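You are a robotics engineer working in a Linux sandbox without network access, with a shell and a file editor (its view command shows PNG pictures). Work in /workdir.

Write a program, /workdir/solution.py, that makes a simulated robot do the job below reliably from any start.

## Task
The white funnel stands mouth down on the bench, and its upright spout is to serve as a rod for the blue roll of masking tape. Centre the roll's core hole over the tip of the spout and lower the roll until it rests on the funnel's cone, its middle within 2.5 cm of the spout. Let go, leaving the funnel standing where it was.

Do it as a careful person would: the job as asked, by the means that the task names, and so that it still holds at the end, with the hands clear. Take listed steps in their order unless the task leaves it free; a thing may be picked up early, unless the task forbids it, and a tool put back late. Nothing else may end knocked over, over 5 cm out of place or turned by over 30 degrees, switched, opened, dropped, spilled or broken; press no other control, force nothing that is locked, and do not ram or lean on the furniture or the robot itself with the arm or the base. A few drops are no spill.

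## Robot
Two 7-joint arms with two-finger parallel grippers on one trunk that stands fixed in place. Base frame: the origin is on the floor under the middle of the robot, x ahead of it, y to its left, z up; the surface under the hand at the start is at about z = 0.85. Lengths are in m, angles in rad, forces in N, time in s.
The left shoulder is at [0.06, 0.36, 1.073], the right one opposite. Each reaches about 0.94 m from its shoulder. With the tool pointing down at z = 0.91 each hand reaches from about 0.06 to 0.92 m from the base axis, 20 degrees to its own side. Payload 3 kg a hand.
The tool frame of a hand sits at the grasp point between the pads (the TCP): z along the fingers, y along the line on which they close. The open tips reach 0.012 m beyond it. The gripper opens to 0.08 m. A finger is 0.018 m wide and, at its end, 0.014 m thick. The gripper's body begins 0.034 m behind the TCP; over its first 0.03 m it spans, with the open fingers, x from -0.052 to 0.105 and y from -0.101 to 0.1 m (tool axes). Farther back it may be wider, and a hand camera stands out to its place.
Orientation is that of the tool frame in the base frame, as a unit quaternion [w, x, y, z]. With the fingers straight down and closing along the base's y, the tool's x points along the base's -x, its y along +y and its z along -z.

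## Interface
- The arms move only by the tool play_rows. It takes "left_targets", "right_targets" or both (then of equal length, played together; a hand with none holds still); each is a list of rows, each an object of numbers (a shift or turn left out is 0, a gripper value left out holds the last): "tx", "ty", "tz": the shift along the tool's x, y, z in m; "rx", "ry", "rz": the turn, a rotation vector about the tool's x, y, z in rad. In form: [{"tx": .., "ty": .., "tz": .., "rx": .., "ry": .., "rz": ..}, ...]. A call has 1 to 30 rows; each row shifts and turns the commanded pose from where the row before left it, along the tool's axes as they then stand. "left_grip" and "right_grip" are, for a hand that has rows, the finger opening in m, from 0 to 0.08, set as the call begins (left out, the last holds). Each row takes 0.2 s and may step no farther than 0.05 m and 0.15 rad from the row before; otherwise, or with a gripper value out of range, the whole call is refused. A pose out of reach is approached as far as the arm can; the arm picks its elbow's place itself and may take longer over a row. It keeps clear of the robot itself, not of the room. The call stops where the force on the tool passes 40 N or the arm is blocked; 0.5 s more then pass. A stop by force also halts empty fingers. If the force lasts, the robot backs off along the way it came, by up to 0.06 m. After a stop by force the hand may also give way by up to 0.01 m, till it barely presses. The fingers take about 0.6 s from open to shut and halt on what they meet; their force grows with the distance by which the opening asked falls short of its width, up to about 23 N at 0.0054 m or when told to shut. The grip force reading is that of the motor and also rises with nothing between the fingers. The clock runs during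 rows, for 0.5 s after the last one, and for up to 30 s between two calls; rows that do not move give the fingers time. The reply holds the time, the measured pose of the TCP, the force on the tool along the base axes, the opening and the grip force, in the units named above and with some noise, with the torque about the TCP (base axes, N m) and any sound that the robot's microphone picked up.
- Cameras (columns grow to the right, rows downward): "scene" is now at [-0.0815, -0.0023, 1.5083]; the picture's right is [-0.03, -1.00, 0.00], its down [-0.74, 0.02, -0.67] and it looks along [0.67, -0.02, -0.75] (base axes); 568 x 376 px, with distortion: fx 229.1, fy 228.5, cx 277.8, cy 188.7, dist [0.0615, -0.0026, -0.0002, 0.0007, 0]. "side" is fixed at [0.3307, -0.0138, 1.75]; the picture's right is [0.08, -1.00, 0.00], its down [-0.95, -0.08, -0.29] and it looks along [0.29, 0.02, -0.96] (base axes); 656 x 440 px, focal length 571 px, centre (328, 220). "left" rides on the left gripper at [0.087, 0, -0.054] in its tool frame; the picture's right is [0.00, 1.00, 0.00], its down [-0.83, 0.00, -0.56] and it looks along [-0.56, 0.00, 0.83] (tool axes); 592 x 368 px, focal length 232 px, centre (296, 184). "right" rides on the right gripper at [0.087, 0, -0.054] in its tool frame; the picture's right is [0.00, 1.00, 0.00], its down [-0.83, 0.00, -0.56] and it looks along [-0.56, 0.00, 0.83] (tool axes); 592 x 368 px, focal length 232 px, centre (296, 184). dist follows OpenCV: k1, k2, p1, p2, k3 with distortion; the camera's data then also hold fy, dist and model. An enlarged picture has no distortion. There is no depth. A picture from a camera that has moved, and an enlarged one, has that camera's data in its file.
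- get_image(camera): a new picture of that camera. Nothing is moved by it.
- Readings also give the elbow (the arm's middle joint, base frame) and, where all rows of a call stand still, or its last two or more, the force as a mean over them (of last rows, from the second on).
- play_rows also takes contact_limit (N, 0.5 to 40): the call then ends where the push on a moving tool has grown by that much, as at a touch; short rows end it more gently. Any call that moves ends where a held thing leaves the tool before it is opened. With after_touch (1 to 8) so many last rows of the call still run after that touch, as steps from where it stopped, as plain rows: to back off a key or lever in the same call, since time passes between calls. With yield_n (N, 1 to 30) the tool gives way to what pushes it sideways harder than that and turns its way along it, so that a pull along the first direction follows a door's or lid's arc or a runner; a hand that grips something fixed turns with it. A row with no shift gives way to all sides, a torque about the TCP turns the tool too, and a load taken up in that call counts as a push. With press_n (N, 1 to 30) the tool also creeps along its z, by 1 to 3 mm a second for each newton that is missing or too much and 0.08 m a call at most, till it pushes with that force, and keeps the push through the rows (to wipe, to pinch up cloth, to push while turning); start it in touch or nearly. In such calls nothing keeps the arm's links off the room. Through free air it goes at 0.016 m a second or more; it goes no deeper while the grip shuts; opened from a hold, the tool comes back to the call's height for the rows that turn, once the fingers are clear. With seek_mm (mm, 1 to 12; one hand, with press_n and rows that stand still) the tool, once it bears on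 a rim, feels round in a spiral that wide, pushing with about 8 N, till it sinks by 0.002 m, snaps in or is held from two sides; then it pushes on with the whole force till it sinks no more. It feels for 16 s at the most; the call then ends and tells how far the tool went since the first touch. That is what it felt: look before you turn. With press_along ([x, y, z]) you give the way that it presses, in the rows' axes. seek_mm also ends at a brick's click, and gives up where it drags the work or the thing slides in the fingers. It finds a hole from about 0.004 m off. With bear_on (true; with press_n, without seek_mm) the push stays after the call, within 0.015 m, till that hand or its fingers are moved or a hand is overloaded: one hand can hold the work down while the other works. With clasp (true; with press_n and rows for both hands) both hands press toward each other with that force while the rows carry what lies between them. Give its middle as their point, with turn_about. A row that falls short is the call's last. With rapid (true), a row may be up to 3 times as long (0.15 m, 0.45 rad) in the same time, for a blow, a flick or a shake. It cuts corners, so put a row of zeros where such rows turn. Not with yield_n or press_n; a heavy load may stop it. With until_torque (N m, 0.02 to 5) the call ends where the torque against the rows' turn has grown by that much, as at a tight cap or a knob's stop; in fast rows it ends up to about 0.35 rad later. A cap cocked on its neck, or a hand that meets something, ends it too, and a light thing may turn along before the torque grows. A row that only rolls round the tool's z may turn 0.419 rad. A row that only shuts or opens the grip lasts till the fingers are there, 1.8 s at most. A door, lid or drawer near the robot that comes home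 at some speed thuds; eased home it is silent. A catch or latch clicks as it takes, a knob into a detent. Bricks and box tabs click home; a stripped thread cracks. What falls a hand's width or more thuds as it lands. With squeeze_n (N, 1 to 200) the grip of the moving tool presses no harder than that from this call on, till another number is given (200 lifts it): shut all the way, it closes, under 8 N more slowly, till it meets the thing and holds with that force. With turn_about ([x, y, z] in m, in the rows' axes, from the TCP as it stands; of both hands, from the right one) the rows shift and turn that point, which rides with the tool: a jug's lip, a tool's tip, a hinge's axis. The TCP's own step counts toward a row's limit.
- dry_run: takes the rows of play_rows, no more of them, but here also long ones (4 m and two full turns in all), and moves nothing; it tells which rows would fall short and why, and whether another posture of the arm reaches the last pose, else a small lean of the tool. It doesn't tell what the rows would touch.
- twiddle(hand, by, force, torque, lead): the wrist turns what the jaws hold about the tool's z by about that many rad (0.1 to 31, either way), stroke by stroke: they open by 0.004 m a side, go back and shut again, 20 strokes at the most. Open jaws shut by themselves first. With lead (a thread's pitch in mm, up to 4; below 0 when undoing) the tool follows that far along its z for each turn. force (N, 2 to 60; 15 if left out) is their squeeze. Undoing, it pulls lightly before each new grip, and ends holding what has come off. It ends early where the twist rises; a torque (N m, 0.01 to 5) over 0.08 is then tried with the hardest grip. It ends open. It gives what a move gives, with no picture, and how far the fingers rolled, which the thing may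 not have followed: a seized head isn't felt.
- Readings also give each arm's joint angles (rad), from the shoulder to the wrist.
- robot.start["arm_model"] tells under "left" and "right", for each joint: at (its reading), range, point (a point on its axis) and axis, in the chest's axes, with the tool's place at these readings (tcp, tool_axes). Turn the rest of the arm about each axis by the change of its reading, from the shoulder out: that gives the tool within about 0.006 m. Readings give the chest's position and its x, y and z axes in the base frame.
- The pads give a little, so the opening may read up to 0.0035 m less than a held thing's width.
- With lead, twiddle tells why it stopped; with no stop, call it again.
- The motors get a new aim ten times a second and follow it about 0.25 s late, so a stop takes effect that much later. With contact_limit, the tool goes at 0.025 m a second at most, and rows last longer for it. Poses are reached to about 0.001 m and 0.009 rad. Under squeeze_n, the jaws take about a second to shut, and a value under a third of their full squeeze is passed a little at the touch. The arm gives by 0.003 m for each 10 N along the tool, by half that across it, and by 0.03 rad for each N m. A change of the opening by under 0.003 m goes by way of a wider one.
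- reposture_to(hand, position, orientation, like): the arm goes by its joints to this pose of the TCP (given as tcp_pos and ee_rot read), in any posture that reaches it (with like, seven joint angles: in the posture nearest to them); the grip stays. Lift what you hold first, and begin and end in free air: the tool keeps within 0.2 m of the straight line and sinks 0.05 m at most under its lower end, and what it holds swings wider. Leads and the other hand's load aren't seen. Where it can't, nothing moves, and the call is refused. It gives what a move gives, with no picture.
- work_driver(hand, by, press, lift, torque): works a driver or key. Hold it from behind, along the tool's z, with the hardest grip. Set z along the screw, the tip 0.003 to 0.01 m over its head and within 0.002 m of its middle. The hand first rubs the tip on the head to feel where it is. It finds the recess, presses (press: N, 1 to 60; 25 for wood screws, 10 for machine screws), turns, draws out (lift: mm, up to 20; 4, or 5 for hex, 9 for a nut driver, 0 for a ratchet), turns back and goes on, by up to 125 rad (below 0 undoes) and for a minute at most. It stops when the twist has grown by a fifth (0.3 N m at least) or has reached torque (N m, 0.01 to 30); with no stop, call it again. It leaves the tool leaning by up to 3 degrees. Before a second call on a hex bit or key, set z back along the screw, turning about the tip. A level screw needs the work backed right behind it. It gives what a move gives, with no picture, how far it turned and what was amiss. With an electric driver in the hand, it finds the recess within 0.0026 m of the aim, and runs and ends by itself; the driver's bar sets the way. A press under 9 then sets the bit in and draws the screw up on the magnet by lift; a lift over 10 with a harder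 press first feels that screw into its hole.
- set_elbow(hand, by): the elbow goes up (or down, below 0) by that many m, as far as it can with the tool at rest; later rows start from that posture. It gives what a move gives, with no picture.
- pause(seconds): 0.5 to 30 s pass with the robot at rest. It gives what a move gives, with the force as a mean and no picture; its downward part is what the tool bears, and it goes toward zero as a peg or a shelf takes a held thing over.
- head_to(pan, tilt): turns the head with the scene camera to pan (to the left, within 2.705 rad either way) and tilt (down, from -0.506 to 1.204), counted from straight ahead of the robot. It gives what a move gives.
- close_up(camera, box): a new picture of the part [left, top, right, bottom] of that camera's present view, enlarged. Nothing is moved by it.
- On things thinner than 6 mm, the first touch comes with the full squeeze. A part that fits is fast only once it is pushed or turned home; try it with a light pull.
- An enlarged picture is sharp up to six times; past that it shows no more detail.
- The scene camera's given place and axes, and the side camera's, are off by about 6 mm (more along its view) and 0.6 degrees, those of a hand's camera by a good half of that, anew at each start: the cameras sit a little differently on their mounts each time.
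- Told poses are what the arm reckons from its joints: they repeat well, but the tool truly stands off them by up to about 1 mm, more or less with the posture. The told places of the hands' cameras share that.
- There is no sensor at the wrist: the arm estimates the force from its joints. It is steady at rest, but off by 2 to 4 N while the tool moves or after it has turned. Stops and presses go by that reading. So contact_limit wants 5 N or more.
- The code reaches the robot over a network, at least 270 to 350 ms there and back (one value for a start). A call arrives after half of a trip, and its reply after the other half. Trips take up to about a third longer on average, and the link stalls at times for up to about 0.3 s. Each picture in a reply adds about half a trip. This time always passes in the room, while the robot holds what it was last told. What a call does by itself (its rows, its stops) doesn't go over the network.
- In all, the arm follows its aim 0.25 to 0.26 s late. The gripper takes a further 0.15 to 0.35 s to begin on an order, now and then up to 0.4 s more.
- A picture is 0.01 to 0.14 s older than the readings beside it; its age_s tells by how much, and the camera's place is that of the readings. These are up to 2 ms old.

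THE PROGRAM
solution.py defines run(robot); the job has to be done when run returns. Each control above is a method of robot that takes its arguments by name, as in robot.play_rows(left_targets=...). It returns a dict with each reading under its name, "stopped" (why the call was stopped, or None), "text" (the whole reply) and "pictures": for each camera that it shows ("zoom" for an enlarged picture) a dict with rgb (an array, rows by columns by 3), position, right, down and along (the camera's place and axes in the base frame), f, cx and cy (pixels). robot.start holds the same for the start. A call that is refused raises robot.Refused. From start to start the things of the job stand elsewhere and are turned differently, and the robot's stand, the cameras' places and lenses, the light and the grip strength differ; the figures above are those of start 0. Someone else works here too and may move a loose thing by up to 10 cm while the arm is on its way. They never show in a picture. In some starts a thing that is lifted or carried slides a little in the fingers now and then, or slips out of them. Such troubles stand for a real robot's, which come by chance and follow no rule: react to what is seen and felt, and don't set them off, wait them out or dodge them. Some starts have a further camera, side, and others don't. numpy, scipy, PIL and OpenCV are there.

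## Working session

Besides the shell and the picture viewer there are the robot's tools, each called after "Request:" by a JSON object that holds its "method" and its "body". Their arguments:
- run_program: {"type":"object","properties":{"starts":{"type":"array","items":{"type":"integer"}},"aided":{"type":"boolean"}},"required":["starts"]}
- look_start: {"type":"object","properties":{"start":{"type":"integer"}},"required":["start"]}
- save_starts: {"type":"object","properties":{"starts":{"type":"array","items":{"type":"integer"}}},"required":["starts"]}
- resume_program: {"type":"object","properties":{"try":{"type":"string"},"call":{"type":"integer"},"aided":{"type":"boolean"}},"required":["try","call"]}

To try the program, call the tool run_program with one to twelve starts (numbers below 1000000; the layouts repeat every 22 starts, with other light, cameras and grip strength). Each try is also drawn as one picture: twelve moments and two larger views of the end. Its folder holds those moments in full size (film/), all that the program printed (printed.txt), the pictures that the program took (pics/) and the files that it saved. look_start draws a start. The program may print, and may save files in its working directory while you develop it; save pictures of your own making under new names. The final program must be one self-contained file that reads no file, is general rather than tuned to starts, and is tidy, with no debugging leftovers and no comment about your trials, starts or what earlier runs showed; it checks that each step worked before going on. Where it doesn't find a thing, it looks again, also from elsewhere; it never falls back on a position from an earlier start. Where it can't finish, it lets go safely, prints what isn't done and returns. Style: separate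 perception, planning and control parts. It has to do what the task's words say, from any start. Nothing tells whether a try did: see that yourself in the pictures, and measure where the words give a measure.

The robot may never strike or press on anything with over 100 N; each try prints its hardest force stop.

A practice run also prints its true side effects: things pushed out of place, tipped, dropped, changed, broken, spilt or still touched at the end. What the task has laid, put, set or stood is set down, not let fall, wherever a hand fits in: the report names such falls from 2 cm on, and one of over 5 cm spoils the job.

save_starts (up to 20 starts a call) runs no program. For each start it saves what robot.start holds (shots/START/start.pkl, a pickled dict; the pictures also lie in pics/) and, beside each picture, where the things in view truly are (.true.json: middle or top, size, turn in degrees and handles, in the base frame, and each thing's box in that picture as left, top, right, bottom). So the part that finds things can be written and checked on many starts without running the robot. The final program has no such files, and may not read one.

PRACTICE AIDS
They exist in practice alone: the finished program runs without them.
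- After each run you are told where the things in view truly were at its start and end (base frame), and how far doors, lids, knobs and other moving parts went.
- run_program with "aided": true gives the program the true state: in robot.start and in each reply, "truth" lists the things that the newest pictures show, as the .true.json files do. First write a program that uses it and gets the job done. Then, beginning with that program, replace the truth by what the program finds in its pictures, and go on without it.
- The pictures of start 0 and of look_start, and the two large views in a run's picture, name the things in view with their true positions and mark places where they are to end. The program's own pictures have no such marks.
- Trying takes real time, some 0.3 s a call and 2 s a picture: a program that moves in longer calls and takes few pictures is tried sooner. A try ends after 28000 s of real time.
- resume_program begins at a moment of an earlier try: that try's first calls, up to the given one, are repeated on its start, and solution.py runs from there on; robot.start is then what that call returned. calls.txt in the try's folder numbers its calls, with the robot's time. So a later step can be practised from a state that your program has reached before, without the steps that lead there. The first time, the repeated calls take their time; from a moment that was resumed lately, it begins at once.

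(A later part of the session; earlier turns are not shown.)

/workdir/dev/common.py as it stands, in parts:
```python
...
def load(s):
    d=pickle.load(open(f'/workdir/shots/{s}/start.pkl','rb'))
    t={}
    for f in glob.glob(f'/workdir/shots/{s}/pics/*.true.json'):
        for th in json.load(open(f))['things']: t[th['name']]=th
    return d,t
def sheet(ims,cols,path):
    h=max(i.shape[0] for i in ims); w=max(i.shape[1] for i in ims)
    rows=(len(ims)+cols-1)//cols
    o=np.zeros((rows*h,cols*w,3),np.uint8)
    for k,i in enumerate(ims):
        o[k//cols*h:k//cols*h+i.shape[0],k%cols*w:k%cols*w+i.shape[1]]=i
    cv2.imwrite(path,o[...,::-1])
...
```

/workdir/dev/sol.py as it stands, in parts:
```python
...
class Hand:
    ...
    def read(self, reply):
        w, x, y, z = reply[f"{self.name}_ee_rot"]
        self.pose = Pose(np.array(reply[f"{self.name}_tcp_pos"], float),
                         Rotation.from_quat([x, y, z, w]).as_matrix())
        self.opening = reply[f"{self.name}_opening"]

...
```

```bash
cd /workdir/dev && cat p4_ctl.py p5_job.py p9_debug.py common.py
```

```text
# ----------------------------------------------------------------- control

ATTEMPTS = 16
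READY_OPENING = 0.042


class Setback(Exception):
    """A step did not work; the job may be taken up afresh."""


class Impasse(Exception):
    """The job cannot be finished."""


def rows_between(start, goal, step, turn_step=0.13):
    """Rows along the straight way between two poses, easing in and out."""
    turn = Rotation.from_matrix(start.rot.T @ goal.rot).as_rotvec()
    shift = goal.pos - start.pos
    count = int(np.ceil(max(norm(shift) / step, norm(turn) / turn_step, 1e-6)))
    shares = np.r_[0.3, 0.7, np.ones(count - 2), 0.7, 0.3] if count > 1 else np.ones(1)
    rows, rot = [], start.rot
    for share in shares / shares.sum():
        values = np.r_[rot.T @ shift, turn] * share
        rows.append(dict(zip(("tx", "ty", "tz", "rx", "ry", "rz"), values.tolist())))
        rot = rot @ rotation(turn * share)
    return rows


class Hand:
    """Moves one hand, takes its pictures and keeps its latest readings."""

    def __init__(self, robot, name):
        self.robot, self.name = robot, name
        self.read(robot.start)
        self.grip = self.opening
        self.camera = HandCamera(self.pose, Picture(robot.start["pictures"][name]))

    def read(self, reply):
        w, x, y, z = reply[f"{self.name}_ee_rot"]
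        self.pose = Pose(np.array(reply[f"{self.name}_tcp_pos"], float),
                         Rotation.from_quat([x, y, z, w]).as_matrix())
        self.opening = reply[f"{self.name}_opening"]

    @property
    def holding(self):
        return self.grip == 0 and self.opening > 0.004

    def play(self, rows, grip=None, **options):
        """Play the rows; returns why they were stopped, or None."""
        if grip is not None:
            self.grip = options[f"{self.name}_grip"] = float(np.clip(grip, 0, 0.08))
        for first in range(0, len(rows), 30):
            options[f"{self.name}_targets"] = rows[first:first + 30]
            reply = self.robot.play_rows(**options)
            self.read(reply)
            if reply["stopped"]:
                return reply["stopped"]
        return None

    def move(self, *goals, step=0.04, **options):
        """Go through the poses in free air, and make sure of having arrived."""
        rows = [row for start, goal in zip((self.pose, *goals), goals)
                for row in rows_between(start, goal, step)]
        stopped = self.play(rows, **options)
        if stopped or norm(self.pose.pos - goals[-1].pos) > 0.01:
            raise Setback(stopped or f"the {self.name} hand fell short of its goal")

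    def feel_toward(self, goal, step, force):
        """Go slowly down to the pose or a touch; returns the height that is left.

        The force reading wanders, so an early stop counts only if it comes again.
        """
        left = self.pose.pos[2] - goal.pos[2]
        for _ in range(4):
            stopped = self.play(rows_between(self.pose, goal, step), contact_limit=force)
            before, left = left, self.pose.pos[2] - goal.pos[2]
            if not stopped or left < 0.007 or before - left < 0.002:
                break
        return left

    def rise(self):
        """Straight up to travelling height, going on if a dropped load stops the rows."""
        for _ in range(3):
            if self.pose.pos[2] < TRAVEL_Z - 0.005:
                self.play(rows_between(self.pose, self.pose.at_height(TRAVEL_Z), 0.02))
        if self.pose.pos[2] < TRAVEL_Z - 0.02:
            raise Impasse(f"the {self.name} hand cannot rise clear")

        self.play([{"tz": 0.0}] * 4, grip=opening)

    def picture(self):
        picture = Picture(self.robot.get_image(camera=self.name)["pictures"][self.name])
        self.pose = self.camera.tool_pose(picture)
        self.camera.correct(picture, self.pose)
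        return picture


class Job:
    """The steps of the job, and what is known of the roll and the funnel between them."""

    def __init__(self, robot):
        self.robot = robot
        self.hands = {name: Hand(robot, name) for name in HANDS}
        self.arms = {name: Arm(robot.start, name) for name in HANDS}
        self.room_cameras = [name for name in robot.start["pictures"] if name not in HANDS]
        self.roll = None        # where the roll lies, or lay before it was lifted
        self.held = None        # the roll in the tool's frame
        self.foot = None        # the middle of the funnel's mouth
        self.pinch = None
        self.clutter = ()
        self.blocked = []       # places where the fingers could not get down

    @property
    def hand(self):
        return self.hands[self.pinch.hand]

    @property
    def arm(self):
        return self.arms[self.pinch.hand]

    def attempt(self):
        """Do the job once through; returns how far the roll's middle is from the spout."""
        self.survey()
        if not self.roll_is_on_funnel():
            self.choose_pinch()
            self.approach_roll()
            self.pick_up()
            heading = self.centre_over_spout()
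            self.lower_onto_cone(heading)
            self.let_go()
        return self.inspect()

    def pictures(self):
        return ([hand.picture() for hand in self.hands.values()]
                + [Picture(self.robot.get_image(camera=name)["pictures"][name])
                   for name in self.room_cameras])

    def views(self):
        """Sets of pictures, first from here and then from other places of head and hands."""
        yield self.pictures()
        for pan, ahead, inward, down in ((0.0, 0.0, 0.0, 0.0), (0.4, 0.18, 0.2, 0.15),
                                         (-0.4, 0.3, 0.05, 0.15)):
            self.robot.head_to(pan=pan, tilt=0.75)
            for name, hand in self.hands.items():
                if not any(other.holding for other in self.hands.values()):
                    arm = self.arms[name]
                    hand.move(park_pose(arm).shifted([ahead, -inward * arm.outward, -down]))
                elif hand.holding:
                    hand.move(hand.pose.shifted(0.03 * UP), step=0.02)
            yield self.pictures()

    def survey(self):
        """Find the roll and the funnel."""
        self.roll, foot = None, None
        for pictures in self.views():
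            if self.roll is None:
                self.roll, picture = locate_roll(pictures)
                if self.roll is not None:
                    self.clutter = find_clutter(picture, self.roll)
            if foot is None:
                foot = locate_funnel(pictures)
                self.foot = self.foot if foot is None else foot
            if self.roll is not None and (foot is not None or self.roll_is_on_funnel()):
                return
        raise Impasse("the roll is not to be seen" if self.roll is None
                      else "no standing funnel is to be seen")

    def roll_is_on_funnel(self):
        return self.foot is not None and gap(self.roll.centre, self.foot) < ROLL_HOLE_RADIUS

    def choose_pinch(self):
        self.roll = self.roll.settled(0.015)
        pinch = plan_pinch(self.arms, self.roll, self.foot, self.clutter, self.blocked)
        if pinch is None:
            raise Impasse("neither hand can get at the roll where it lies")
        self.pinch = pinch
        for name, hand in self.hands.items():
            if name != pinch.hand:
                hand.move(park_pose(self.arms[name]))

    def pinch_pose(self):
        return pinch_pose(self.roll, self.pinch.heading, self.pinch.side)

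    def sight_roll(self, tolerance):
        """Measure the lying roll again, and make sure that it has stayed where it was."""
        picture, camera = self.hand.picture(), self.hand.camera
        roll, support = fit_roll(picture, self.roll)
        if support < ROLL_SEEN:
            roll, _ = locate_roll([picture])
        if roll is None or gap(roll.centre, self.roll.centre) > tolerance:
            raise Setback("the roll is not where it was seen before")
        if not camera.calibrated and roll.lies_flat(0.014):
            roll = camera.learn(self.hand.pose, roll)
        self.roll = roll.settled(0.003)
        return picture

    def approach_roll(self):
        """Come to just above the wall, looking from two sides on the way."""
        hand, heading = self.hand, self.pinch.heading
        tolerance = 0.04
        if not hand.camera.calibrated:
            hand.camera.forget()
            hand.move(first_view_pose(self.arm, self.roll, heading), grip=0.08)
            self.sight_roll(tolerance)
            tolerance = 0.02
        hand.move(view_pose(self.pinch_pose().pos, heading, ROLL_VIEW_BACK), grip=READY_OPENING)
        picture = self.sight_roll(tolerance)
        others = [other.picture() for other in self.hands.values() if other is not hand]
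        foot = locate_funnel([picture] + others)
        if foot is not None and gap(foot, self.foot) > 0.03:
            raise Setback("the funnel is not where it was seen before")
        goal = self.pinch_pose()
        hand.move(goal.at_height(TRAVEL_Z), goal.shifted(0.04 * self.roll.axis), step=0.03)
        self.sight_roll(0.008)

    def pick_up(self):
        hand, goal = self.hand, self.pinch_pose()
        hand.move(goal.shifted(0.027 * self.roll.axis), contact_limit=10)
        if hand.feel_toward(goal, step=0.004, force=7) > 0.007:
            self.blocked.append(goal.pos)
            raise Setback("something stopped the fingers above the pinch")
        expected = self.roll.relative_to(hand.pose)
        self.held = expected
        self.sight_held()
        if norm(self.held.centre - expected.centre) > 0.008:
            raise Setback("the roll's wall is not between the fingers")
        hand.set_grip(0)
        if not 0.012 < hand.opening < 0.028:
            hand.camera.forget()
            hand.set_grip(READY_OPENING)
            raise Setback("the fingers did not shut on the roll's wall")
        hand.camera.calibrated = len(hand.camera.sightings) > 2
        hand.move(hand.pose.shifted(0.04 * UP), step=0.006)
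        self.check_hold()
        hand.move(hand.pose.at_height(TRAVEL_Z + 0.01), step=0.015)
        self.check_hold()

    def sight_held(self):
        """Measure how the roll sits between the fingers."""
        picture = self.hand.picture()
        guess = self.held.carried_by(self.hand.pose)
        fits = [fit_roll(picture, Roll(guess.centre - sag * UP, guess.axis)) for sag in (0, 0.012)]
        roll, support = fit_roll(picture, max(fits, key=lambda fit: fit[1])[0], slack=0.004)
        if support < ROLL_SEEN:
            raise Setback("the roll is not to be seen between the fingers")
        self.held = roll.relative_to(self.hand.pose)
        return picture

    def check_hold(self):
        if not self.hand.holding:
            raise Setback("the roll slipped out of the fingers")
        picture = self.sight_held()
        if not hold_is_usable(self.held):
            raise Setback("the roll has turned too far in the fingers")
        return picture

    def carry_pose(self, z, heading, back=0.0):
        return carry_pose(self.held, at_height(self.foot, z) - back * level(heading), heading)

    def find_funnel_again(self, picture):
        foot = locate_funnel([picture])
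        views = self.views()
        while foot is None:
            pictures = next(views, None)
            if pictures is None:
                raise Setback("the funnel is not to be seen")
            foot = locate_funnel(pictures)
        return foot

    def centre_over_spout(self):
        """Carry the roll until the spout's tip shows through the core; returns the heading."""
        for _ in range(5):
            seating = plan_seating(self.arm, self.pinch.side, self.foot)
            if not np.isfinite(seating.cost):
                self.put_down(hand_over=True)
                raise Setback(f"the funnel is beyond the {self.hand.name} hand's reach")
            heading = seating.heading
            self.hand.move(self.carry_pose(TRAVEL_Z, heading, FUNNEL_VIEW_BACK), step=0.03)
            expected, self.foot = self.foot, self.find_funnel_again(self.check_hold())
            if gap(expected, self.foot) > 0.025:
                continue
            self.hand.move(self.carry_pose(TRAVEL_Z, heading), step=0.025)
            self.check_hold()
            self.hand.move(self.carry_pose(TIP_Z + ROLL_HEIGHT, heading), step=0.01)
            foot = locate_tip(self.check_hold(), self.foot)
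            if foot is not None and gap(foot, self.foot) < 0.012:
                self.foot = foot
                return heading
            self.hand.move(self.carry_pose(TRAVEL_Z, heading), step=0.015)
        raise Setback("the spout's tip does not show through the core")

    def lower_onto_cone(self, heading):
        hand = self.hand
        hand.move(self.carry_pose(TIP_Z + ROLL_HEIGHT, heading),
                  self.carry_pose(TIP_Z - ROLL_HEIGHT, heading), step=0.008)
        foot = locate_tip(self.check_hold(), self.foot)
        if foot is None or gap(foot, self.foot) > 0.012:
            raise Setback("the spout has not come up through the core")
        self.foot = foot
        hand.move(seat_pose(self.held, foot, heading).shifted(0.015 * UP), step=0.006)
        self.check_hold()
        past_seat = 0.003
        goal = seat_pose(self.held, foot, heading).shifted(-past_seat * UP)
        if hand.feel_toward(goal, step=0.0012, force=5) > past_seat + 0.008:
            raise Setback("something stopped the roll above the cone")

    def let_go(self):
        """Open only as far as the cone allows, then wider on the way up."""
        hand = self.hand
        hand.set_grip(max(hand.opening, 0.017) + 0.004)
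        away = -self.pinch.side * hand.pose.rot[:, 1]
        hand.move(hand.pose.shifted(0.008 * UP + 0.002 * away), step=0.003)
        hand.move(hand.pose.shifted(0.03 * UP), step=0.006, grip=hand.opening + 0.006)
        hand.rise()

    def inspect(self):
        """Look at the result from aside; returns the roll's distance from the spout."""
        seating = plan_seating(self.arm, self.pinch.side, self.foot)
        for back in (ROLL_VIEW_BACK, ROLL_VIEW_BACK - 0.03, ROLL_VIEW_BACK + 0.04):
            self.hand.move(view_pose(self.foot, seating.heading, back), grip=0.08)
            picture = self.hand.picture()
            roll, _ = locate_roll([picture], Roll(at_height(self.foot, SEAT_Z), UP))
            foot = locate_tip(picture, self.foot)
            if roll is not None and foot is not None:
                if gap(roll.centre, foot) > 0.024 or roll.centre[2] > SEAT_Z + 0.02:
                    raise Setback("the roll does not rest on the cone")
                return gap(roll.centre, foot)
        raise Setback("the roll is not to be seen on the spout")

    def put_down(self, hand_over=False):
        """Set the held roll down on the bench and open."""
        hand = self.hand
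        rest = Roll(plan_rest(self.roll.centre, self.foot, self.clutter, hand_over), UP)
        pinch = best_pinch(self.arm, rest, self.pinch.side, 0.0, funnel_points(self.foot),
                           self.clutter)
        heading = pinch.heading if np.isfinite(pinch.cost) else self.pinch.heading
        goal = pinch_pose(rest, heading, self.pinch.side)
        if gap(hand.pose.pos, goal.pos) > 0.02:
            hand.rise()
            hand.move(goal.at_height(TRAVEL_Z + 0.02), step=0.03)
        hand.feel_toward(goal, step=0.005, force=8)
        hand.set_grip(READY_OPENING)

    def stand_clear(self):
        """End up empty-handed at travelling height."""
        if self.pinch is None:
            return
        for _ in range(2):
            if self.hand.holding:
                with suppress(Setback):
                    self.put_down()
        if self.hand.holding:
            self.hand.feel_toward(self.hand.pose.at_height(LYING_Z + PINCH_HEIGHT), 0.005, 6)
            self.hand.set_grip(READY_OPENING)
        self.hand.rise()
        self.hand.set_grip(0.08)


def run(robot):
    job = Job(robot)
    try:
        for _ in range(ATTEMPTS):
            try:
                offset = job.attempt()
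            except (Setback, robot.Refused) as setback:
                print(f"Setback: {setback}.")
                job.stand_clear()
            else:
                print(f"Done: the roll rests on the cone, {1000 * offset:.0f} mm from the spout.")
                return
        raise Impasse("too many setbacks")
    except (Impasse, robot.Refused) as impasse:
        print(f"Not done: the roll is not known to rest on the funnel ({impasse}).")


_run = run
def _trace(owner, name, show):
    f = owner[name] if isinstance(owner, dict) else getattr(owner, name)
    def g(*a, **k):
        r = f(*a, **k); print('  ' + name, show(r, *a)); return r
    owner.__setitem__(name, g) if isinstance(owner, dict) else setattr(owner, name, g)
_trace(globals(), 'locate_roll', lambda r, *a: r[0] and (r[0].centre, round(np.degrees(r[0].tilt))))
for _n in ('locate_funnel', 'locate_tip', 'plan_pinch'): _trace(globals(), _n, lambda r, *a: r)
_trace(globals(), 'seat_pose', lambda r, *a: r.pos)
_trace(Job, 'sight_roll', lambda r, j, *a: f'{j.roll.centre} {np.degrees(j.roll.tilt):.0f} err {j.hand.camera.error}')
_trace(Job, 'sight_held', lambda r, j: f'{j.held.carried_by(j.hand.pose).centre} in tool {j.held.centre} {j.held.axis}')
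class _Spy:
    def __init__(s, r): s._r = r; s.start = r.start; s.Refused = r.Refused; s.log = []; s.n = 0; s.pose = r.start
    def __getattr__(s, name):
        def call(**kw):
            out = getattr(s._r, name)(**kw); s.n += 1
            if name == 'play_rows':
                h = 'left' if 'left_targets' in kw else 'right'; s.pose = out
                print(f"#{s.n} {h} t={out['time']} rows={len(kw[h+'_targets'])}", out[h+'_tcp_pos'], 'F', out[h+'_force'], 'o', out[h+'_opening'], out[h+'_finger_force'], 'q', np.round(out[h+'_joint angles'], 1), out['stopped'] or '', [l for l in out['text'].split('\n') if 'sound' in l or 'hear' in l] or '')
            else:
                tr = ''
                for t in out.get('truth', []):
                    if t['name'] == 'masking tape': tr += f" TAPE {t['centre']} tilt {t.get('tilt')}"
                    if t['name'] == 'funnel': tr += f" FUNNEL {np.array(t['centre']) - 0.01 * level(np.radians(t['yaw']))} tilt {t.get('tilt')}"
                print(f'#{s.n}', name, kw if name != 'dry_run' else out['text'], tr)
                if 'pictures' in out and 'truth' in out: s.log.append((s.n, out, {k: v for k, v in s.pose.items() if k != 'pictures'}))
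            return out
        return call
def run(robot):
    import pickle
    np.set_printoptions(precision=4, suppress=True, linewidth=200)
    spy = _Spy(robot)
    import sys
    class Tee:
        f = open('debug.txt', 'w'); o = sys.stdout; buf = ''
        def write(s, t):
            s.f.write(t); s.buf += t
            if s.buf.endswith('\n'):
                if s.buf[0] not in '# ': s.o.write(s.buf)
                s.buf = ''; s.f.flush()
        def flush(s): s.o.flush()
    sys.stdout = Tee()
    try: _run(spy)
    finally:
        sys.stdout = Tee.o
        if spy.log: pickle.dump(spy.log, open('log.pkl', 'wb'))
import pickle, json, glob, numpy as np, cv2
def load(s):
    d=pickle.load(open(f'/workdir/shots/{s}/start.pkl','rb'))
    t={}
    for f in glob.glob(f'/workdir/shots/{s}/pics/*.true.json'):
        for th in json.load(open(f))['things']: t[th['name']]=th
    return d,t
def sheet(ims,cols,path):
    h=max(i.shape[0] for i in ims); w=max(i.shape[1] for i in ims)
    rows=(len(ims)+cols-1)//cols
    o=np.zeros((rows*h,cols*w,3),np.uint8)
    for k,i in enumerate(ims):
        o[k//cols*h:k//cols*h+i.shape[0],k%cols*w:k%cols*w+i.shape[1]]=i
    cv2.imwrite(path,o[...,::-1])
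def overlay(p,P,pts,size=280,txt='',good=None):
    u=P.project(pts); c=(u.min(0)+u.max(0))/2; h=(u.max(0)-u.min(0)).max()*0.62; k=size/2/h
    M=np.array([[k,0,size/2-k*c[0]],[0,k,size/2-k*c[1]]])
    im=cv2.warpAffine(p['rgb'],M,(size,size),flags=cv2.INTER_CUBIC)
    for i,q in enumerate((u-c)*k+size/2): cv2.circle(im,(int(round(q[0])),int(round(q[1]))),1,(0,255,0) if good is None or good[i] else (255,0,0),-1)
    cv2.putText(im,txt,(3,14),0,0.45,(255,255,0),1); return im
```

```bash
cd /workdir/runs && ls 009_start10 009_start10/pics; cut -c1-260 009_start10/debug.txt | head -90
```

```text
009_start10:
calls.txt
debug.txt
film
film.png
log.pkl
pics
printed.txt
solution.py

009_start10/pics:
000_left.json
000_left.png
000_right.json
000_right.png
000_scene.json
000_scene.png
000_side.json
000_side.png
001_left.json
001_left.png
002_right.json
002_right.png
003_scene.json
003_scene.png
004_side.json
004_side.png
008_right.json
008_right.png
011_right.json
011_right.png
012_left.json
012_left.png
015_right.json
015_right.png
018_right.json
018_right.png
022_right.json
022_right.png
025_right.json
025_right.png
027_right.json
027_right.png
030_right.json
030_right.png
032_right.json
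032_right.png
036_right.json
036_right.png
039_right.json
039_right.png
041_right.json
041_right.png
045_right.json
045_right.png
048_right.json
048_right.png
050_right.json
050_right.png
054_right.json
054_right.png
057_right.json
057_right.png
059_right.json
059_right.png
063_right.json
063_right.png
066_right.json
066_right.png
068_right.json
068_right.png
#1 get_image {'camera': 'left'}  TAPE [0.514, 0.204, 0.862] tilt 0 FUNNEL [ 0.6348 -0.4177  0.912 ] tilt 0
#2 get_image {'camera': 'right'}  TAPE [0.514, 0.204, 0.862] tilt 0 FUNNEL [ 0.6348 -0.4177  0.912 ] tilt 0
#3 get_image {'camera': 'scene'}  TAPE [0.514, 0.204, 0.862] tilt 0 FUNNEL [ 0.6348 -0.4177  0.912 ] tilt 0
#4 get_image {'camera': 'side'}  TAPE [0.514, 0.204, 0.862] tilt 0 FUNNEL [ 0.6348 -0.4177  0.912 ] tilt 0
  locate_roll (array([0.5142, 0.2025, 0.8652]), 0)
  locate_funnel [ 0.6363 -0.4164  0.85  ]
  plan_pinch Pinch(cost=np.float64(0.01682111763628259), hand='right', side=-1, heading=np.float64(-0.15570576346272913))
#5 left t=7.0 rows=11 [0.3993, 0.4203, 1.3732] F [1.1, 0.3, -2.2] o 0.08 0.1 q [ 0.3 -0.6 -0.3  1.8 -0.1  1.9 -0.8]  
#6 right t=10.9 rows=15 [0.4387, 0.1093, 1.0645] F [0.0, -0.7, -0.1] o 0.08 0.1 q [ 0.5  0.2  0.4  1.9 -0.1  1.1 -0.2]  
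#7 get_image {'camera': 'right'}  TAPE [0.514, 0.204, 0.862] tilt 0 FUNNEL [ 0.6348 -0.4177  0.912 ] tilt 0
  sight_roll [0.5135 0.2046 0.8625] 0 err [-0.  0. -0.  0. -0. -0.]
#8 right t=15.7 rows=17 [0.3886, 0.1774, 1.0349] F [-0.1, -1.1, -0.4] o 0.042 0.1 q [ 0.8  0.3  0.5  2.  -1.2  1.1 -1.1]  
#9 get_image {'camera': 'right'}  TAPE [0.514, 0.204, 0.862] tilt 0 FUNNEL [ 0.6348 -0.4177  0.912 ] tilt 0
  sight_roll [0.5145 0.2041 0.8625] 0 err [-0.     -0.0009  0.      0.0005  0.      0.0003]
#10 get_image {'camera': 'left'}  TAPE [0.514, 0.204, 0.862] tilt 0 FUNNEL [ 0.6348 -0.4177  0.912 ] tilt 0
  locate_funnel None
#11 right t=21.0 rows=14 [0.5083, 0.1579, 0.9085] F [0.5, 0.2, 0.0] o 0.042 0.0 q [ 0.7  0.6  0.3  1.8 -1.4  0.9 -1. ]  
#12 get_image {'camera': 'right'}  TAPE [0.514, 0.204, 0.862] tilt 0 FUNNEL [ 0.6348 -0.4177  0.912 ] tilt 0
  sight_roll [0.5145 0.2042 0.8625] 0 err [-0.0001 -0.0004  0.      0.0023  0.0002  0.0004]
#13 right t=22.9 rows=1 [0.508, 0.1575, 0.8948] F [-0.3, 0.3, 0.4] o 0.042 0.1 q [ 0.7  0.6  0.3  1.8 -1.4  0.9 -1. ]  
#14 right t=25.6 rows=9 [0.5086, 0.158, 0.8694] F [-0.2, -0.5, -0.2] o 0.042 0.0 q [ 0.7  0.6  0.3  1.8 -1.5  0.9 -0.9]  
#15 get_image {'camera': 'right'}  TAPE [0.514, 0.204, 0.862] tilt 0 FUNNEL [ 0.6348 -0.4177  0.912 ] tilt 0
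  sight_held [0.5148 0.2047 0.862 ] in tool [-0.0081 -0.0461  0.003 ] [ 0.7682  0.0001 -0.6402]
#16 right t=28.2 rows=4 [0.5087, 0.1581, 0.8696] F [-0.4, 0.0, 0.3] o 0.019 33.5 q [ 0.7  0.7  0.3  1.8 -1.5  0.9 -0.9]  
#17 right t=30.9 rows=9 [0.5085, 0.1576, 0.9098] F [-0.6, -0.4, -2.1] o 0.019 33.8 q [ 0.7  0.6  0.3  1.8 -1.4  0.9 -1. ]  
#18 get_image {'camera': 'right'}  TAPE [0.519, 0.203, 0.903] tilt 0 FUNNEL [ 0.6348 -0.4177  0.912 ] tilt 0
  sight_held [0.52   0.2031 0.9023] in tool [-0.0048 -0.0459  0.007 ] [ 0.7675 -0.001  -0.641 ]
#19 right t=34.4 rows=11 [0.5085, 0.1565, 1.0441] F [-0.8, -0.2, -1.8] o 0.019 34.2 q [ 0.7  0.4  0.4  1.8 -1.2  1.  -1.2]  
#20 get_image {'camera': 'right'}  TAPE [0.519, 0.202, 1.037] tilt 0 FUNNEL [ 0.6348 -0.4177  0.912 ] tilt 0
  sight_held [0.5195 0.2024 1.0367] in tool [-0.0049 -0.0459  0.007 ] [ 0.768  -0.0001 -0.6405]
#21 right t=39.0 rows=16 [0.5105, -0.2517, 1.0423] F [-1.1, 0.0, -2.7] o 0.019 33.6 q [ 0.4 -0.1  0.2  2.4 -0.9  1.2 -1. ]  
#22 get_image {'camera': 'right'}  TAPE [0.554, -0.235, 1.036] tilt 0 FUNNEL [ 0.6348 -0.4177  0.912 ] tilt 0
  sight_held [ 0.5546 -0.2342  1.0349] in tool [-0.005  -0.0459  0.0069] [ 0.7665 -0.0001 -0.6422]
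  locate_funnel [ 0.6361 -0.4183  0.85  ]
#23 right t=42.8 rows=11 [0.5923, -0.4362, 1.0414] F [0.2, -0.6, -2.1] o 0.019 34.3 q [ 0.1 -0.1 -0.1  2.4 -1.2  0.9 -1.1]  
#24 get_image {'camera': 'right'}  TAPE [0.636, -0.42, 1.035] tilt 0 FUNNEL [ 0.6348 -0.4177  0.912 ] tilt 0
  sight_held [ 0.6363 -0.4192  1.0338] in tool [-0.0051 -0.0459  0.007 ] [ 0.7677  0.0042 -0.6408]
#25 right t=45.4 rows=6 [0.5922, -0.4348, 1.0076] F [-0.6, -0.3, -1.2] o 0.019 33.8 q [ 0.1 -0.  -0.1  2.4 -1.2  0.8 -1.1]  
#26 get_image {'camera': 'right'}  TAPE [0.635, -0.418, 1.001] tilt 0 FUNNEL [ 0.6348 -0.4177  0.912 ] tilt 0
  sight_held [ 0.636  -0.4178  1.0006] in tool [-0.0051 -0.0459  0.0069] [ 0.7676  0.     -0.6409]
  locate_tip None
#27 right t=47.9 rows=5 [0.5919, -0.4354, 1.0431] F [-0.1, -0.3, -2.9] o 0.019 34.6 q [ 0.1 -0.1 -0.1  2.4 -1.2  0.9 -1.1]  
#28 right t=50.6 rows=9 [0.5116, -0.252, 1.0425] F [-1.2, -0.4, -1.9] o 0.019 33.2 q [ 0.3 -0.1  0.2  2.4 -0.9  1.2 -1. ]  
#29 get_image {'camera': 'right'}  TAPE [0.555, -0.236, 1.036] tilt 0 FUNNEL [ 0.6348 -0.4177  0.912 ] tilt 0
  sight_held [ 0.5562 -0.2356  1.0348] in tool [-0.0051 -0.0459  0.007 ] [ 0.7671  0.0023 -0.6415]
  locate_funnel [ 0.6362 -0.4183  0.85  ]
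#30 right t=54.1 rows=10 [0.5914, -0.4352, 1.0437] F [-1.9, -0.5, -1.8] o 0.019 33.9 q [ 0.1 -0.1 -0.1  2.4 -1.2  0.9 -1.1]  
#31 get_image {'camera': 'right'}  TAPE [0.635, -0.419, 1.037] tilt 0 FUNNEL [ 0.6348 -0.4177  0.912 ] tilt 0
  sight_held [ 0.6356 -0.4182  1.0359] in tool [-0.0052 -0.0459  0.007 ] [ 0.7686  0.0033 -0.6397]
#32 right t=56.7 rows=6 [0.593, -0.4352, 1.0078] F [-0.7, -1.4, -1.7] o 0.019 34.0 q [ 0.1 -0.  -0.1  2.4 -1.2  0.9 -1. ]  
#33 get_image {'camera': 'right'}  TAPE [0.636, -0.419, 1.001] tilt 0 FUNNEL [ 0.6348 -0.4177  0.912 ] tilt 0
  sight_held [ 0.6372 -0.4184  1.    ] in tool [-0.0052 -0.0459  0.007 ] [ 0.768   0.0022 -0.6404]
  locate_tip None
#34 right t=59.2 rows=5 [0.5915, -0.4349, 1.0429] F [-1.2, -0.4, -3.8] o 0.019 34.2 q [ 0.1 -0.1 -0.1  2.4 -1.2  0.9 -1.1]  
#35 right t=61.9 rows=9 [0.5107, -0.2533, 1.0441] F [-0.6, -1.4, -3.0] o 0.019 33.6 q [ 0.3 -0.1  0.2  2.4 -0.9  1.2 -1. ]  
#36 get_image {'camera': 'right'}  TAPE [0.554, -0.237, 1.037] tilt 0 FUNNEL [ 0.6348 -0.4177  0.912 ] tilt 0
  sight_held [ 0.5551 -0.237   1.0362] in tool [-0.0052 -0.0459  0.007 ] [ 0.7675  0.0017 -0.6411]
  locate_funnel [ 0.6361 -0.4183  0.85  ]
#37 right t=65.5 rows=10 [0.593, -0.435, 1.0418] F [-0.7, 0.2, -2.6] o 0.019 34.1 q [ 0.1 -0.1 -0.1  2.4 -1.2  0.9 -1.1]  
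#38 get_image {'camera': 'right'}  TAPE [0.636, -0.418, 1.035] tilt 0 FUNNEL [ 0.6348 -0.4177  0.912 ] tilt 0
  sight_held [ 0.6371 -0.4179  1.0344] in tool [-0.0051 -0.0459  0.0069] [ 0.7687  0.0002 -0.6396]
#39 right t=68.1 rows=6 [0.5919, -0.435, 1.0081] F [-0.5, -1.8, -1.8] o 0.019 33.7 q [ 0.1 -0.  -0.1  2.4 -1.2  0.9 -1. ]  
#40 get_image {'camera': 'right'}  TAPE [0.635, -0.419, 1.001] tilt 0 FUNNEL [ 0.6348 -0.4177  0.912 ] tilt 0
  sight_held [ 0.6361 -0.4182  1.0002] in tool [-0.0052 -0.0459  0.007 ] [ 0.768   0.0021 -0.6404]
  locate_tip None
#41 right t=70.6 rows=5 [0.5918, -0.4354, 1.0432] F [-0.1, -1.1, -2.2] o 0.019 34.4 q [ 0.1 -0.1 -0.1  2.4 -1.2  0.9 -1.1]  
#42 right t=73.2 rows=9 [0.5117, -0.2525, 1.0443] F [-0.6, -0.3, -2.3] o 0.019 34.5 q [ 0.3 -0.1  0.2  2.4 -0.9  1.2 -1. ]  
#43 get_image {'camera': 'right'}  TAPE [0.555, -0.236, 1.037] tilt 0 FUNNEL [ 0.6348 -0.4177  0.912 ] tilt 0
  sight_held [ 0.5561 -0.2359  1.0365] in tool [-0.0052 -0.0459  0.007 ] [ 0.7674  0.0013 -0.6412]
  locate_funnel [ 0.6361 -0.4183  0.85  ]
#44 right t=76.7 rows=10 [0.5911, -0.4358, 1.0417] F [-0.9, -0.4, -2.3] o 0.019 33.8 q [ 0.1 -0.1 -0.1  2.4 -1.2  0.9 -1.1]  
#45 get_image {'camera': 'right'}  TAPE [0.635, -0.419, 1.035] tilt 0 FUNNEL [ 0.6348 -0.4177  0.912 ] tilt 0
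  sight_held [ 0.6355 -0.4185  1.0337] in tool [-0.0052 -0.0459  0.0071] [ 0.7697  0.0024 -0.6384]
#46 right t=79.3 rows=6 [0.592, -0.4347, 1.0083] F [-1.0, 0.3, -2.9] o 0.019 34.0 q [ 0.1 -0.  -0.1  2.4 -1.2  0.8 -1.1]  
#47 get_image {'camera': 'right'}  TAPE [0.636, -0.419, 1.001] tilt 0 FUNNEL [ 0.6348 -0.4177  0.912 ] tilt 0
  sight_held [ 0.6362 -0.4181  1.0005] in tool [-0.0052 -0.0459  0.007 ] [ 0.7675  0.0028 -0.641 ]
  locate_tip None
#48 right t=81.8 rows=5 [0.5921, -0.4347, 1.0428] F [0.1, 0.0, -2.0] o 0.019 33.9 q [ 0.1 -0.1 -0.   2.4 -1.2  0.9 -1.1]  
#49 right t=84.5 rows=9 [0.5103, -0.2533, 1.0434] F [-0.9, -0.6, -2.5] o 0.019 34.1 q [ 0.3 -0.1  0.2  2.4 -0.9  1.2 -1. ]  
#50 get_image {'camera': 'right'}  TAPE [0.555, -0.237, 1.036] tilt 0 FUNNEL [ 0.6348 -0.4177  0.912 ] tilt 0
  sight_held [ 0.5556 -0.2368  1.0354] in tool [-0.0052 -0.0459  0.007 ] [ 0.7663  0.0014 -0.6425]
  locate_funnel [ 0.6362 -0.4185  0.85  ]
#51 right t=88.0 rows=10 [0.5934, -0.4348, 1.0431] F [-0.9, -1.6, -3.3] o 0.019 34.3 q [ 0.1 -0.1 -0.   2.4 -1.2  0.9 -1.1]  
#52 get_image {'camera': 'right'}  TAPE [0.637, -0.418, 1.036] tilt 0 FUNNEL [ 0.6348 -0.4177  0.912 ] tilt 0
  sight_held [ 0.6375 -0.4176  1.0352] in tool [-0.0052 -0.0459  0.007 ] [ 0.7676  0.0018 -0.6409]
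#53 right t=90.6 rows=6 [0.5915, -0.4352, 1.008] F [-0.9, -2.1, -2.0] o 0.019 34.0 q [ 0.1 -0.  -0.   2.4 -1.2  0.8 -1.1]  
#54 get_image {'camera': 'right'}  TAPE [0.635, -0.419, 1.001] tilt 0 FUNNEL [ 0.6348 -0.4177  0.912 ] tilt 0
  sight_held [ 0.6358 -0.4181  1.0002] in tool [-0.0052 -0.0459  0.007 ] [ 0.7683  0.0012 -0.6401]
  locate_tip None
#55 right t=93.1 rows=5 [0.5917, -0.4357, 1.0425] F [-0.8, -1.2, -2.3] o 0.019 34.0 q [ 0.1 -0.1 -0.   2.4 -1.2  0.9 -1.1]  
```

```bash
cd /workdir/runs && cut -c1-260 009_start8/debug.txt | tail -50
```

```text
  sight_roll [ 0.5592 -0.0044  0.8625] 0 err [-0.      0.      0.0002 -0.      0.0001 -0.    ]
#8 right t=16.8 rows=17 [0.4694, 0.0865, 1.0368] F [-2.0, 0.1, -2.3] o 0.0418 0.1 q [ 0.5  0.2  0.5  2.  -1.1  1.2 -1.1]  
#9 get_image {'camera': 'right'}  TAPE [0.561, 0.0, 0.862] tilt 0 FUNNEL [ 0.614 -0.273  0.912] tilt 0
  sight_roll [ 0.5623 -0.0005  0.8625] 0 err [-0.0036  0.0001 -0.0003 -0.0001 -0.0021  0.0002]
#10 get_image {'camera': 'left'}  TAPE [0.561, 0.0, 0.862] tilt 0 FUNNEL [ 0.614 -0.273  0.912] tilt 0
  locate_funnel [ 0.6219 -0.2795  0.85  ]
#11 right t=22.5 rows=14 [0.5828, 0.0434, 0.9082] F [-2.7, 0.0, -1.8] o 0.0418 0.0 q [ 0.5  0.5  0.4  1.9 -1.4  1.  -0.9]  
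#12 get_image {'camera': 'right'}  TAPE [0.561, 0.0, 0.862] tilt 0 FUNNEL [ 0.614 -0.273  0.912] tilt 0
  sight_roll [ 0.5622 -0.0007  0.8625] 0 err [-0.0038 -0.0005 -0.0002 -0.0023 -0.0017  0.0003]
#13 right t=24.4 rows=1 [0.5802, 0.0435, 0.8955] F [-1.8, 1.6, 1.0] o 0.0418 0.0 q [ 0.5  0.5  0.3  1.9 -1.4  1.  -0.9]  
#14 right t=27.1 rows=9 [0.5835, 0.0402, 0.8682] F [1.3, -0.3, -0.3] o 0.0418 0.0 q [ 0.5  0.6  0.3  1.9 -1.4  1.  -0.9]  
#15 get_image {'camera': 'right'}  TAPE [0.561, 0.0, 0.862] tilt 0 FUNNEL [ 0.614 -0.273  0.912] tilt 0
  sight_held [ 0.5619 -0.0009  0.8621] in tool [-0.0085  0.0454  0.0004] [ 0.7615  0.0031 -0.6482]
#16 right t=29.7 rows=4 [0.5834, 0.0405, 0.8683] F [1.5, 0.1, 0.0] o 0.0192 41.8 q [ 0.5  0.6  0.3  1.9 -1.4  1.  -0.9]  
#17 right t=32.3 rows=9 [0.5839, 0.0409, 0.908] F [0.5, -0.4, -2.8] o 0.0192 42.5 q [ 0.5  0.5  0.4  1.9 -1.4  1.  -1. ]  
#18 get_image {'camera': 'right'}  TAPE [0.568, -0.003, 0.903] tilt 0 FUNNEL [ 0.614 -0.273  0.912] tilt 0
  sight_held [ 0.5688 -0.0036  0.9029] in tool [-0.0041  0.0457  0.006 ] [ 0.764   0.0023 -0.6453]
#19 right t=36.1 rows=12 [0.5836, 0.0403, 1.0444] F [1.4, -0.6, -2.4] o 0.0192 41.5 q [ 0.4  0.3  0.4  1.9 -1.2  1.  -1.2]  
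#20 get_image {'camera': 'right'}  TAPE [0.567, -0.003, 1.039] tilt 0 FUNNEL [ 0.614 -0.273  0.912] tilt 0
  sight_held [ 0.5686 -0.0045  1.0383] in tool [-0.0041  0.0457  0.006 ] [ 0.765   0.0031 -0.644 ]
#21 right t=38.9 rows=7 [0.5171, -0.0837, 1.0409] F [1.7, -0.5, -2.4] o 0.0192 42.2 q [ 0.4  0.1  0.4  2.2 -1.   1.3 -1. ]  
#22 get_image {'camera': 'right'}  TAPE [0.483, -0.115, 1.035] tilt 0 FUNNEL [ 0.614 -0.273  0.912] tilt 0
  sight_held [ 0.4839 -0.1157  1.0351] in tool [-0.0041  0.0457  0.006 ] [ 0.7642  0.001  -0.645 ]
  locate_funnel [ 0.6163 -0.2745  0.85  ]
#23 right t=42.7 rows=11 [0.6492, -0.2425, 1.04] F [1.4, 0.2, -3.2] o 0.0192 42.0 q [ 0.2  0.1  0.2  2.1 -1.1  1.  -1.1]  
#24 get_image {'camera': 'right'}  TAPE [0.615, -0.274, 1.034] tilt 0 FUNNEL [ 0.614 -0.273  0.912] tilt 0
  sight_held [ 0.6158 -0.2747  1.0338] in tool [-0.004   0.0457  0.006 ] [ 0.7642  0.0049 -0.645 ]
#25 right t=45.3 rows=6 [0.6503, -0.2422, 1.0054] F [1.7, -1.2, -0.8] o 0.0192 42.2 q [ 0.2  0.2  0.2  2.1 -1.2  0.9 -1.1]  
#26 get_image {'camera': 'right'}  TAPE [0.616, -0.273, 1.0] tilt 0 FUNNEL [ 0.614 -0.273  0.912] tilt 0
  sight_held [ 0.6169 -0.2743  0.9998] in tool [-0.004   0.0456  0.0059] [ 0.7638  0.0057 -0.6455]
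  locate_tip [ 0.6148 -0.274   0.85  ]
#27 right t=48.7 rows=10 [0.6478, -0.2416, 0.9558] F [1.4, -1.5, -1.3] o 0.0192 42.0 q [ 0.2  0.3  0.2  2.1 -1.3  0.9 -1. ]  
#28 get_image {'camera': 'right'}  TAPE [0.614, -0.273, 0.95] tilt 0 FUNNEL [ 0.614 -0.273  0.912] tilt 0
  sight_held [ 0.6145 -0.2741  0.9497] in tool [-0.004   0.0457  0.006 ] [ 0.7638  0.0039 -0.6454]
  locate_tip [ 0.6148 -0.274   0.85  ]
  seat_pose [ 0.6476 -0.2448  0.9239]
#29 right t=51.3 rows=5 [0.6463, -0.2426, 0.9387] F [2.2, -0.4, -0.1] o 0.0192 41.8 q [ 0.2  0.3  0.1  2.2 -1.4  0.8 -0.7]  
#30 get_image {'camera': 'right'}  TAPE [0.614, -0.272, 0.924] tilt 12 FUNNEL [ 0.614 -0.273  0.912] tilt 0
  sight_held [ 0.6145 -0.2734  0.9234] in tool [-0.004   0.0457  0.006 ] [ 0.7647  0.0038 -0.6444]
  seat_pose [ 0.6476 -0.2447  0.9239]
#31 right t=56.4 rows=18 [0.6473, -0.2429, 0.9221] F [0.2, -0.1, -0.2] o 0.0192 42.2 q [ 0.2  0.3  0.1  2.2 -1.5  0.8 -0.6] stopped in row 18 (right hand): the force on the tool changed by as much as was asked; the commanded pose now lies on the row's line, as
#32 right t=58.6 rows=4 [0.6482, -0.2431, 0.9224] F [-0.3, 0.2, -1.4] o 0.0232 0.0 q [ 0.2  0.3  0.1  2.2 -1.5  0.8 -0.6]  
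#33 right t=60.4 rows=5 [0.649, -0.2425, 0.9307] F [-0.2, 0.6, -2.7] o 0.0232 0.1 q [ 0.2  0.3  0.1  2.2 -1.5  0.8 -0.6]  
#34 right t=62.8 rows=8 [0.649, -0.2421, 0.9602] F [-0.2, 0.7, -3.1] o 0.0291 0.1 q [ 0.2  0.2  0.1  2.2 -1.4  0.8 -0.7]  
#35 right t=64.9 rows=6 [0.6486, -0.2418, 1.035] F [0.6, 0.4, -2.3] o 0.0291 0.0 q [ 0.2  0.1  0.1  2.2 -1.3  0.8 -0.9]  
#36 right t=67.0 rows=6 [0.54, -0.1808, 1.0349] F [0.3, -0.7, -1.3] o 0.0797 0.1 q [ 0.3 -0.   0.3  2.3 -1.   1.1 -1. ]  
#37 get_image {'camera': 'right'}  TAPE [0.613, -0.276, 0.896] tilt 2 FUNNEL [ 0.611 -0.276  0.912] tilt 0
  locate_roll (array([ 0.6142, -0.2761,  0.8969]), 2)
  locate_tip [ 0.6123 -0.2765  0.85  ]
Done: the roll rests on the cone, 2 mm from the spout.
```

```bash
cd /workdir/dev && cat > t_tip.py <<'E'
import pickle,sys,numpy as np,cv2
from common import *
from sol import *
ims=[]
for run,ns in (('009_start10',(24,26)),('009_start8',(26,28)),('009_start1',None),('009_start12',None)):
    log=pickle.load(open(f'/workdir/runs/{run}/log.pkl','rb'))
    if ns is None:
        L=open(f'/workdir/runs/{run}/debug.txt').read().split('\n')
        ns=[];n=0
        for l in L:
            if l.startswith('#'): n=int(l[1:].split()[0])
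            if 'locate_tip' in l: ns.append(n)
        ns=ns[:2]
    for n,out,rd in log:
        if n in ns:
            p=list(out['pictures'].values())[0]
            im=p['rgb'].copy(); cv2.putText(im,f'{run} {n}',(3,14),0,0.45,(255,255,0),1); ims.append(im)
sheet(ims,2,'o.png')
E
python3 t_tip.py
```

```text
(no output)
```

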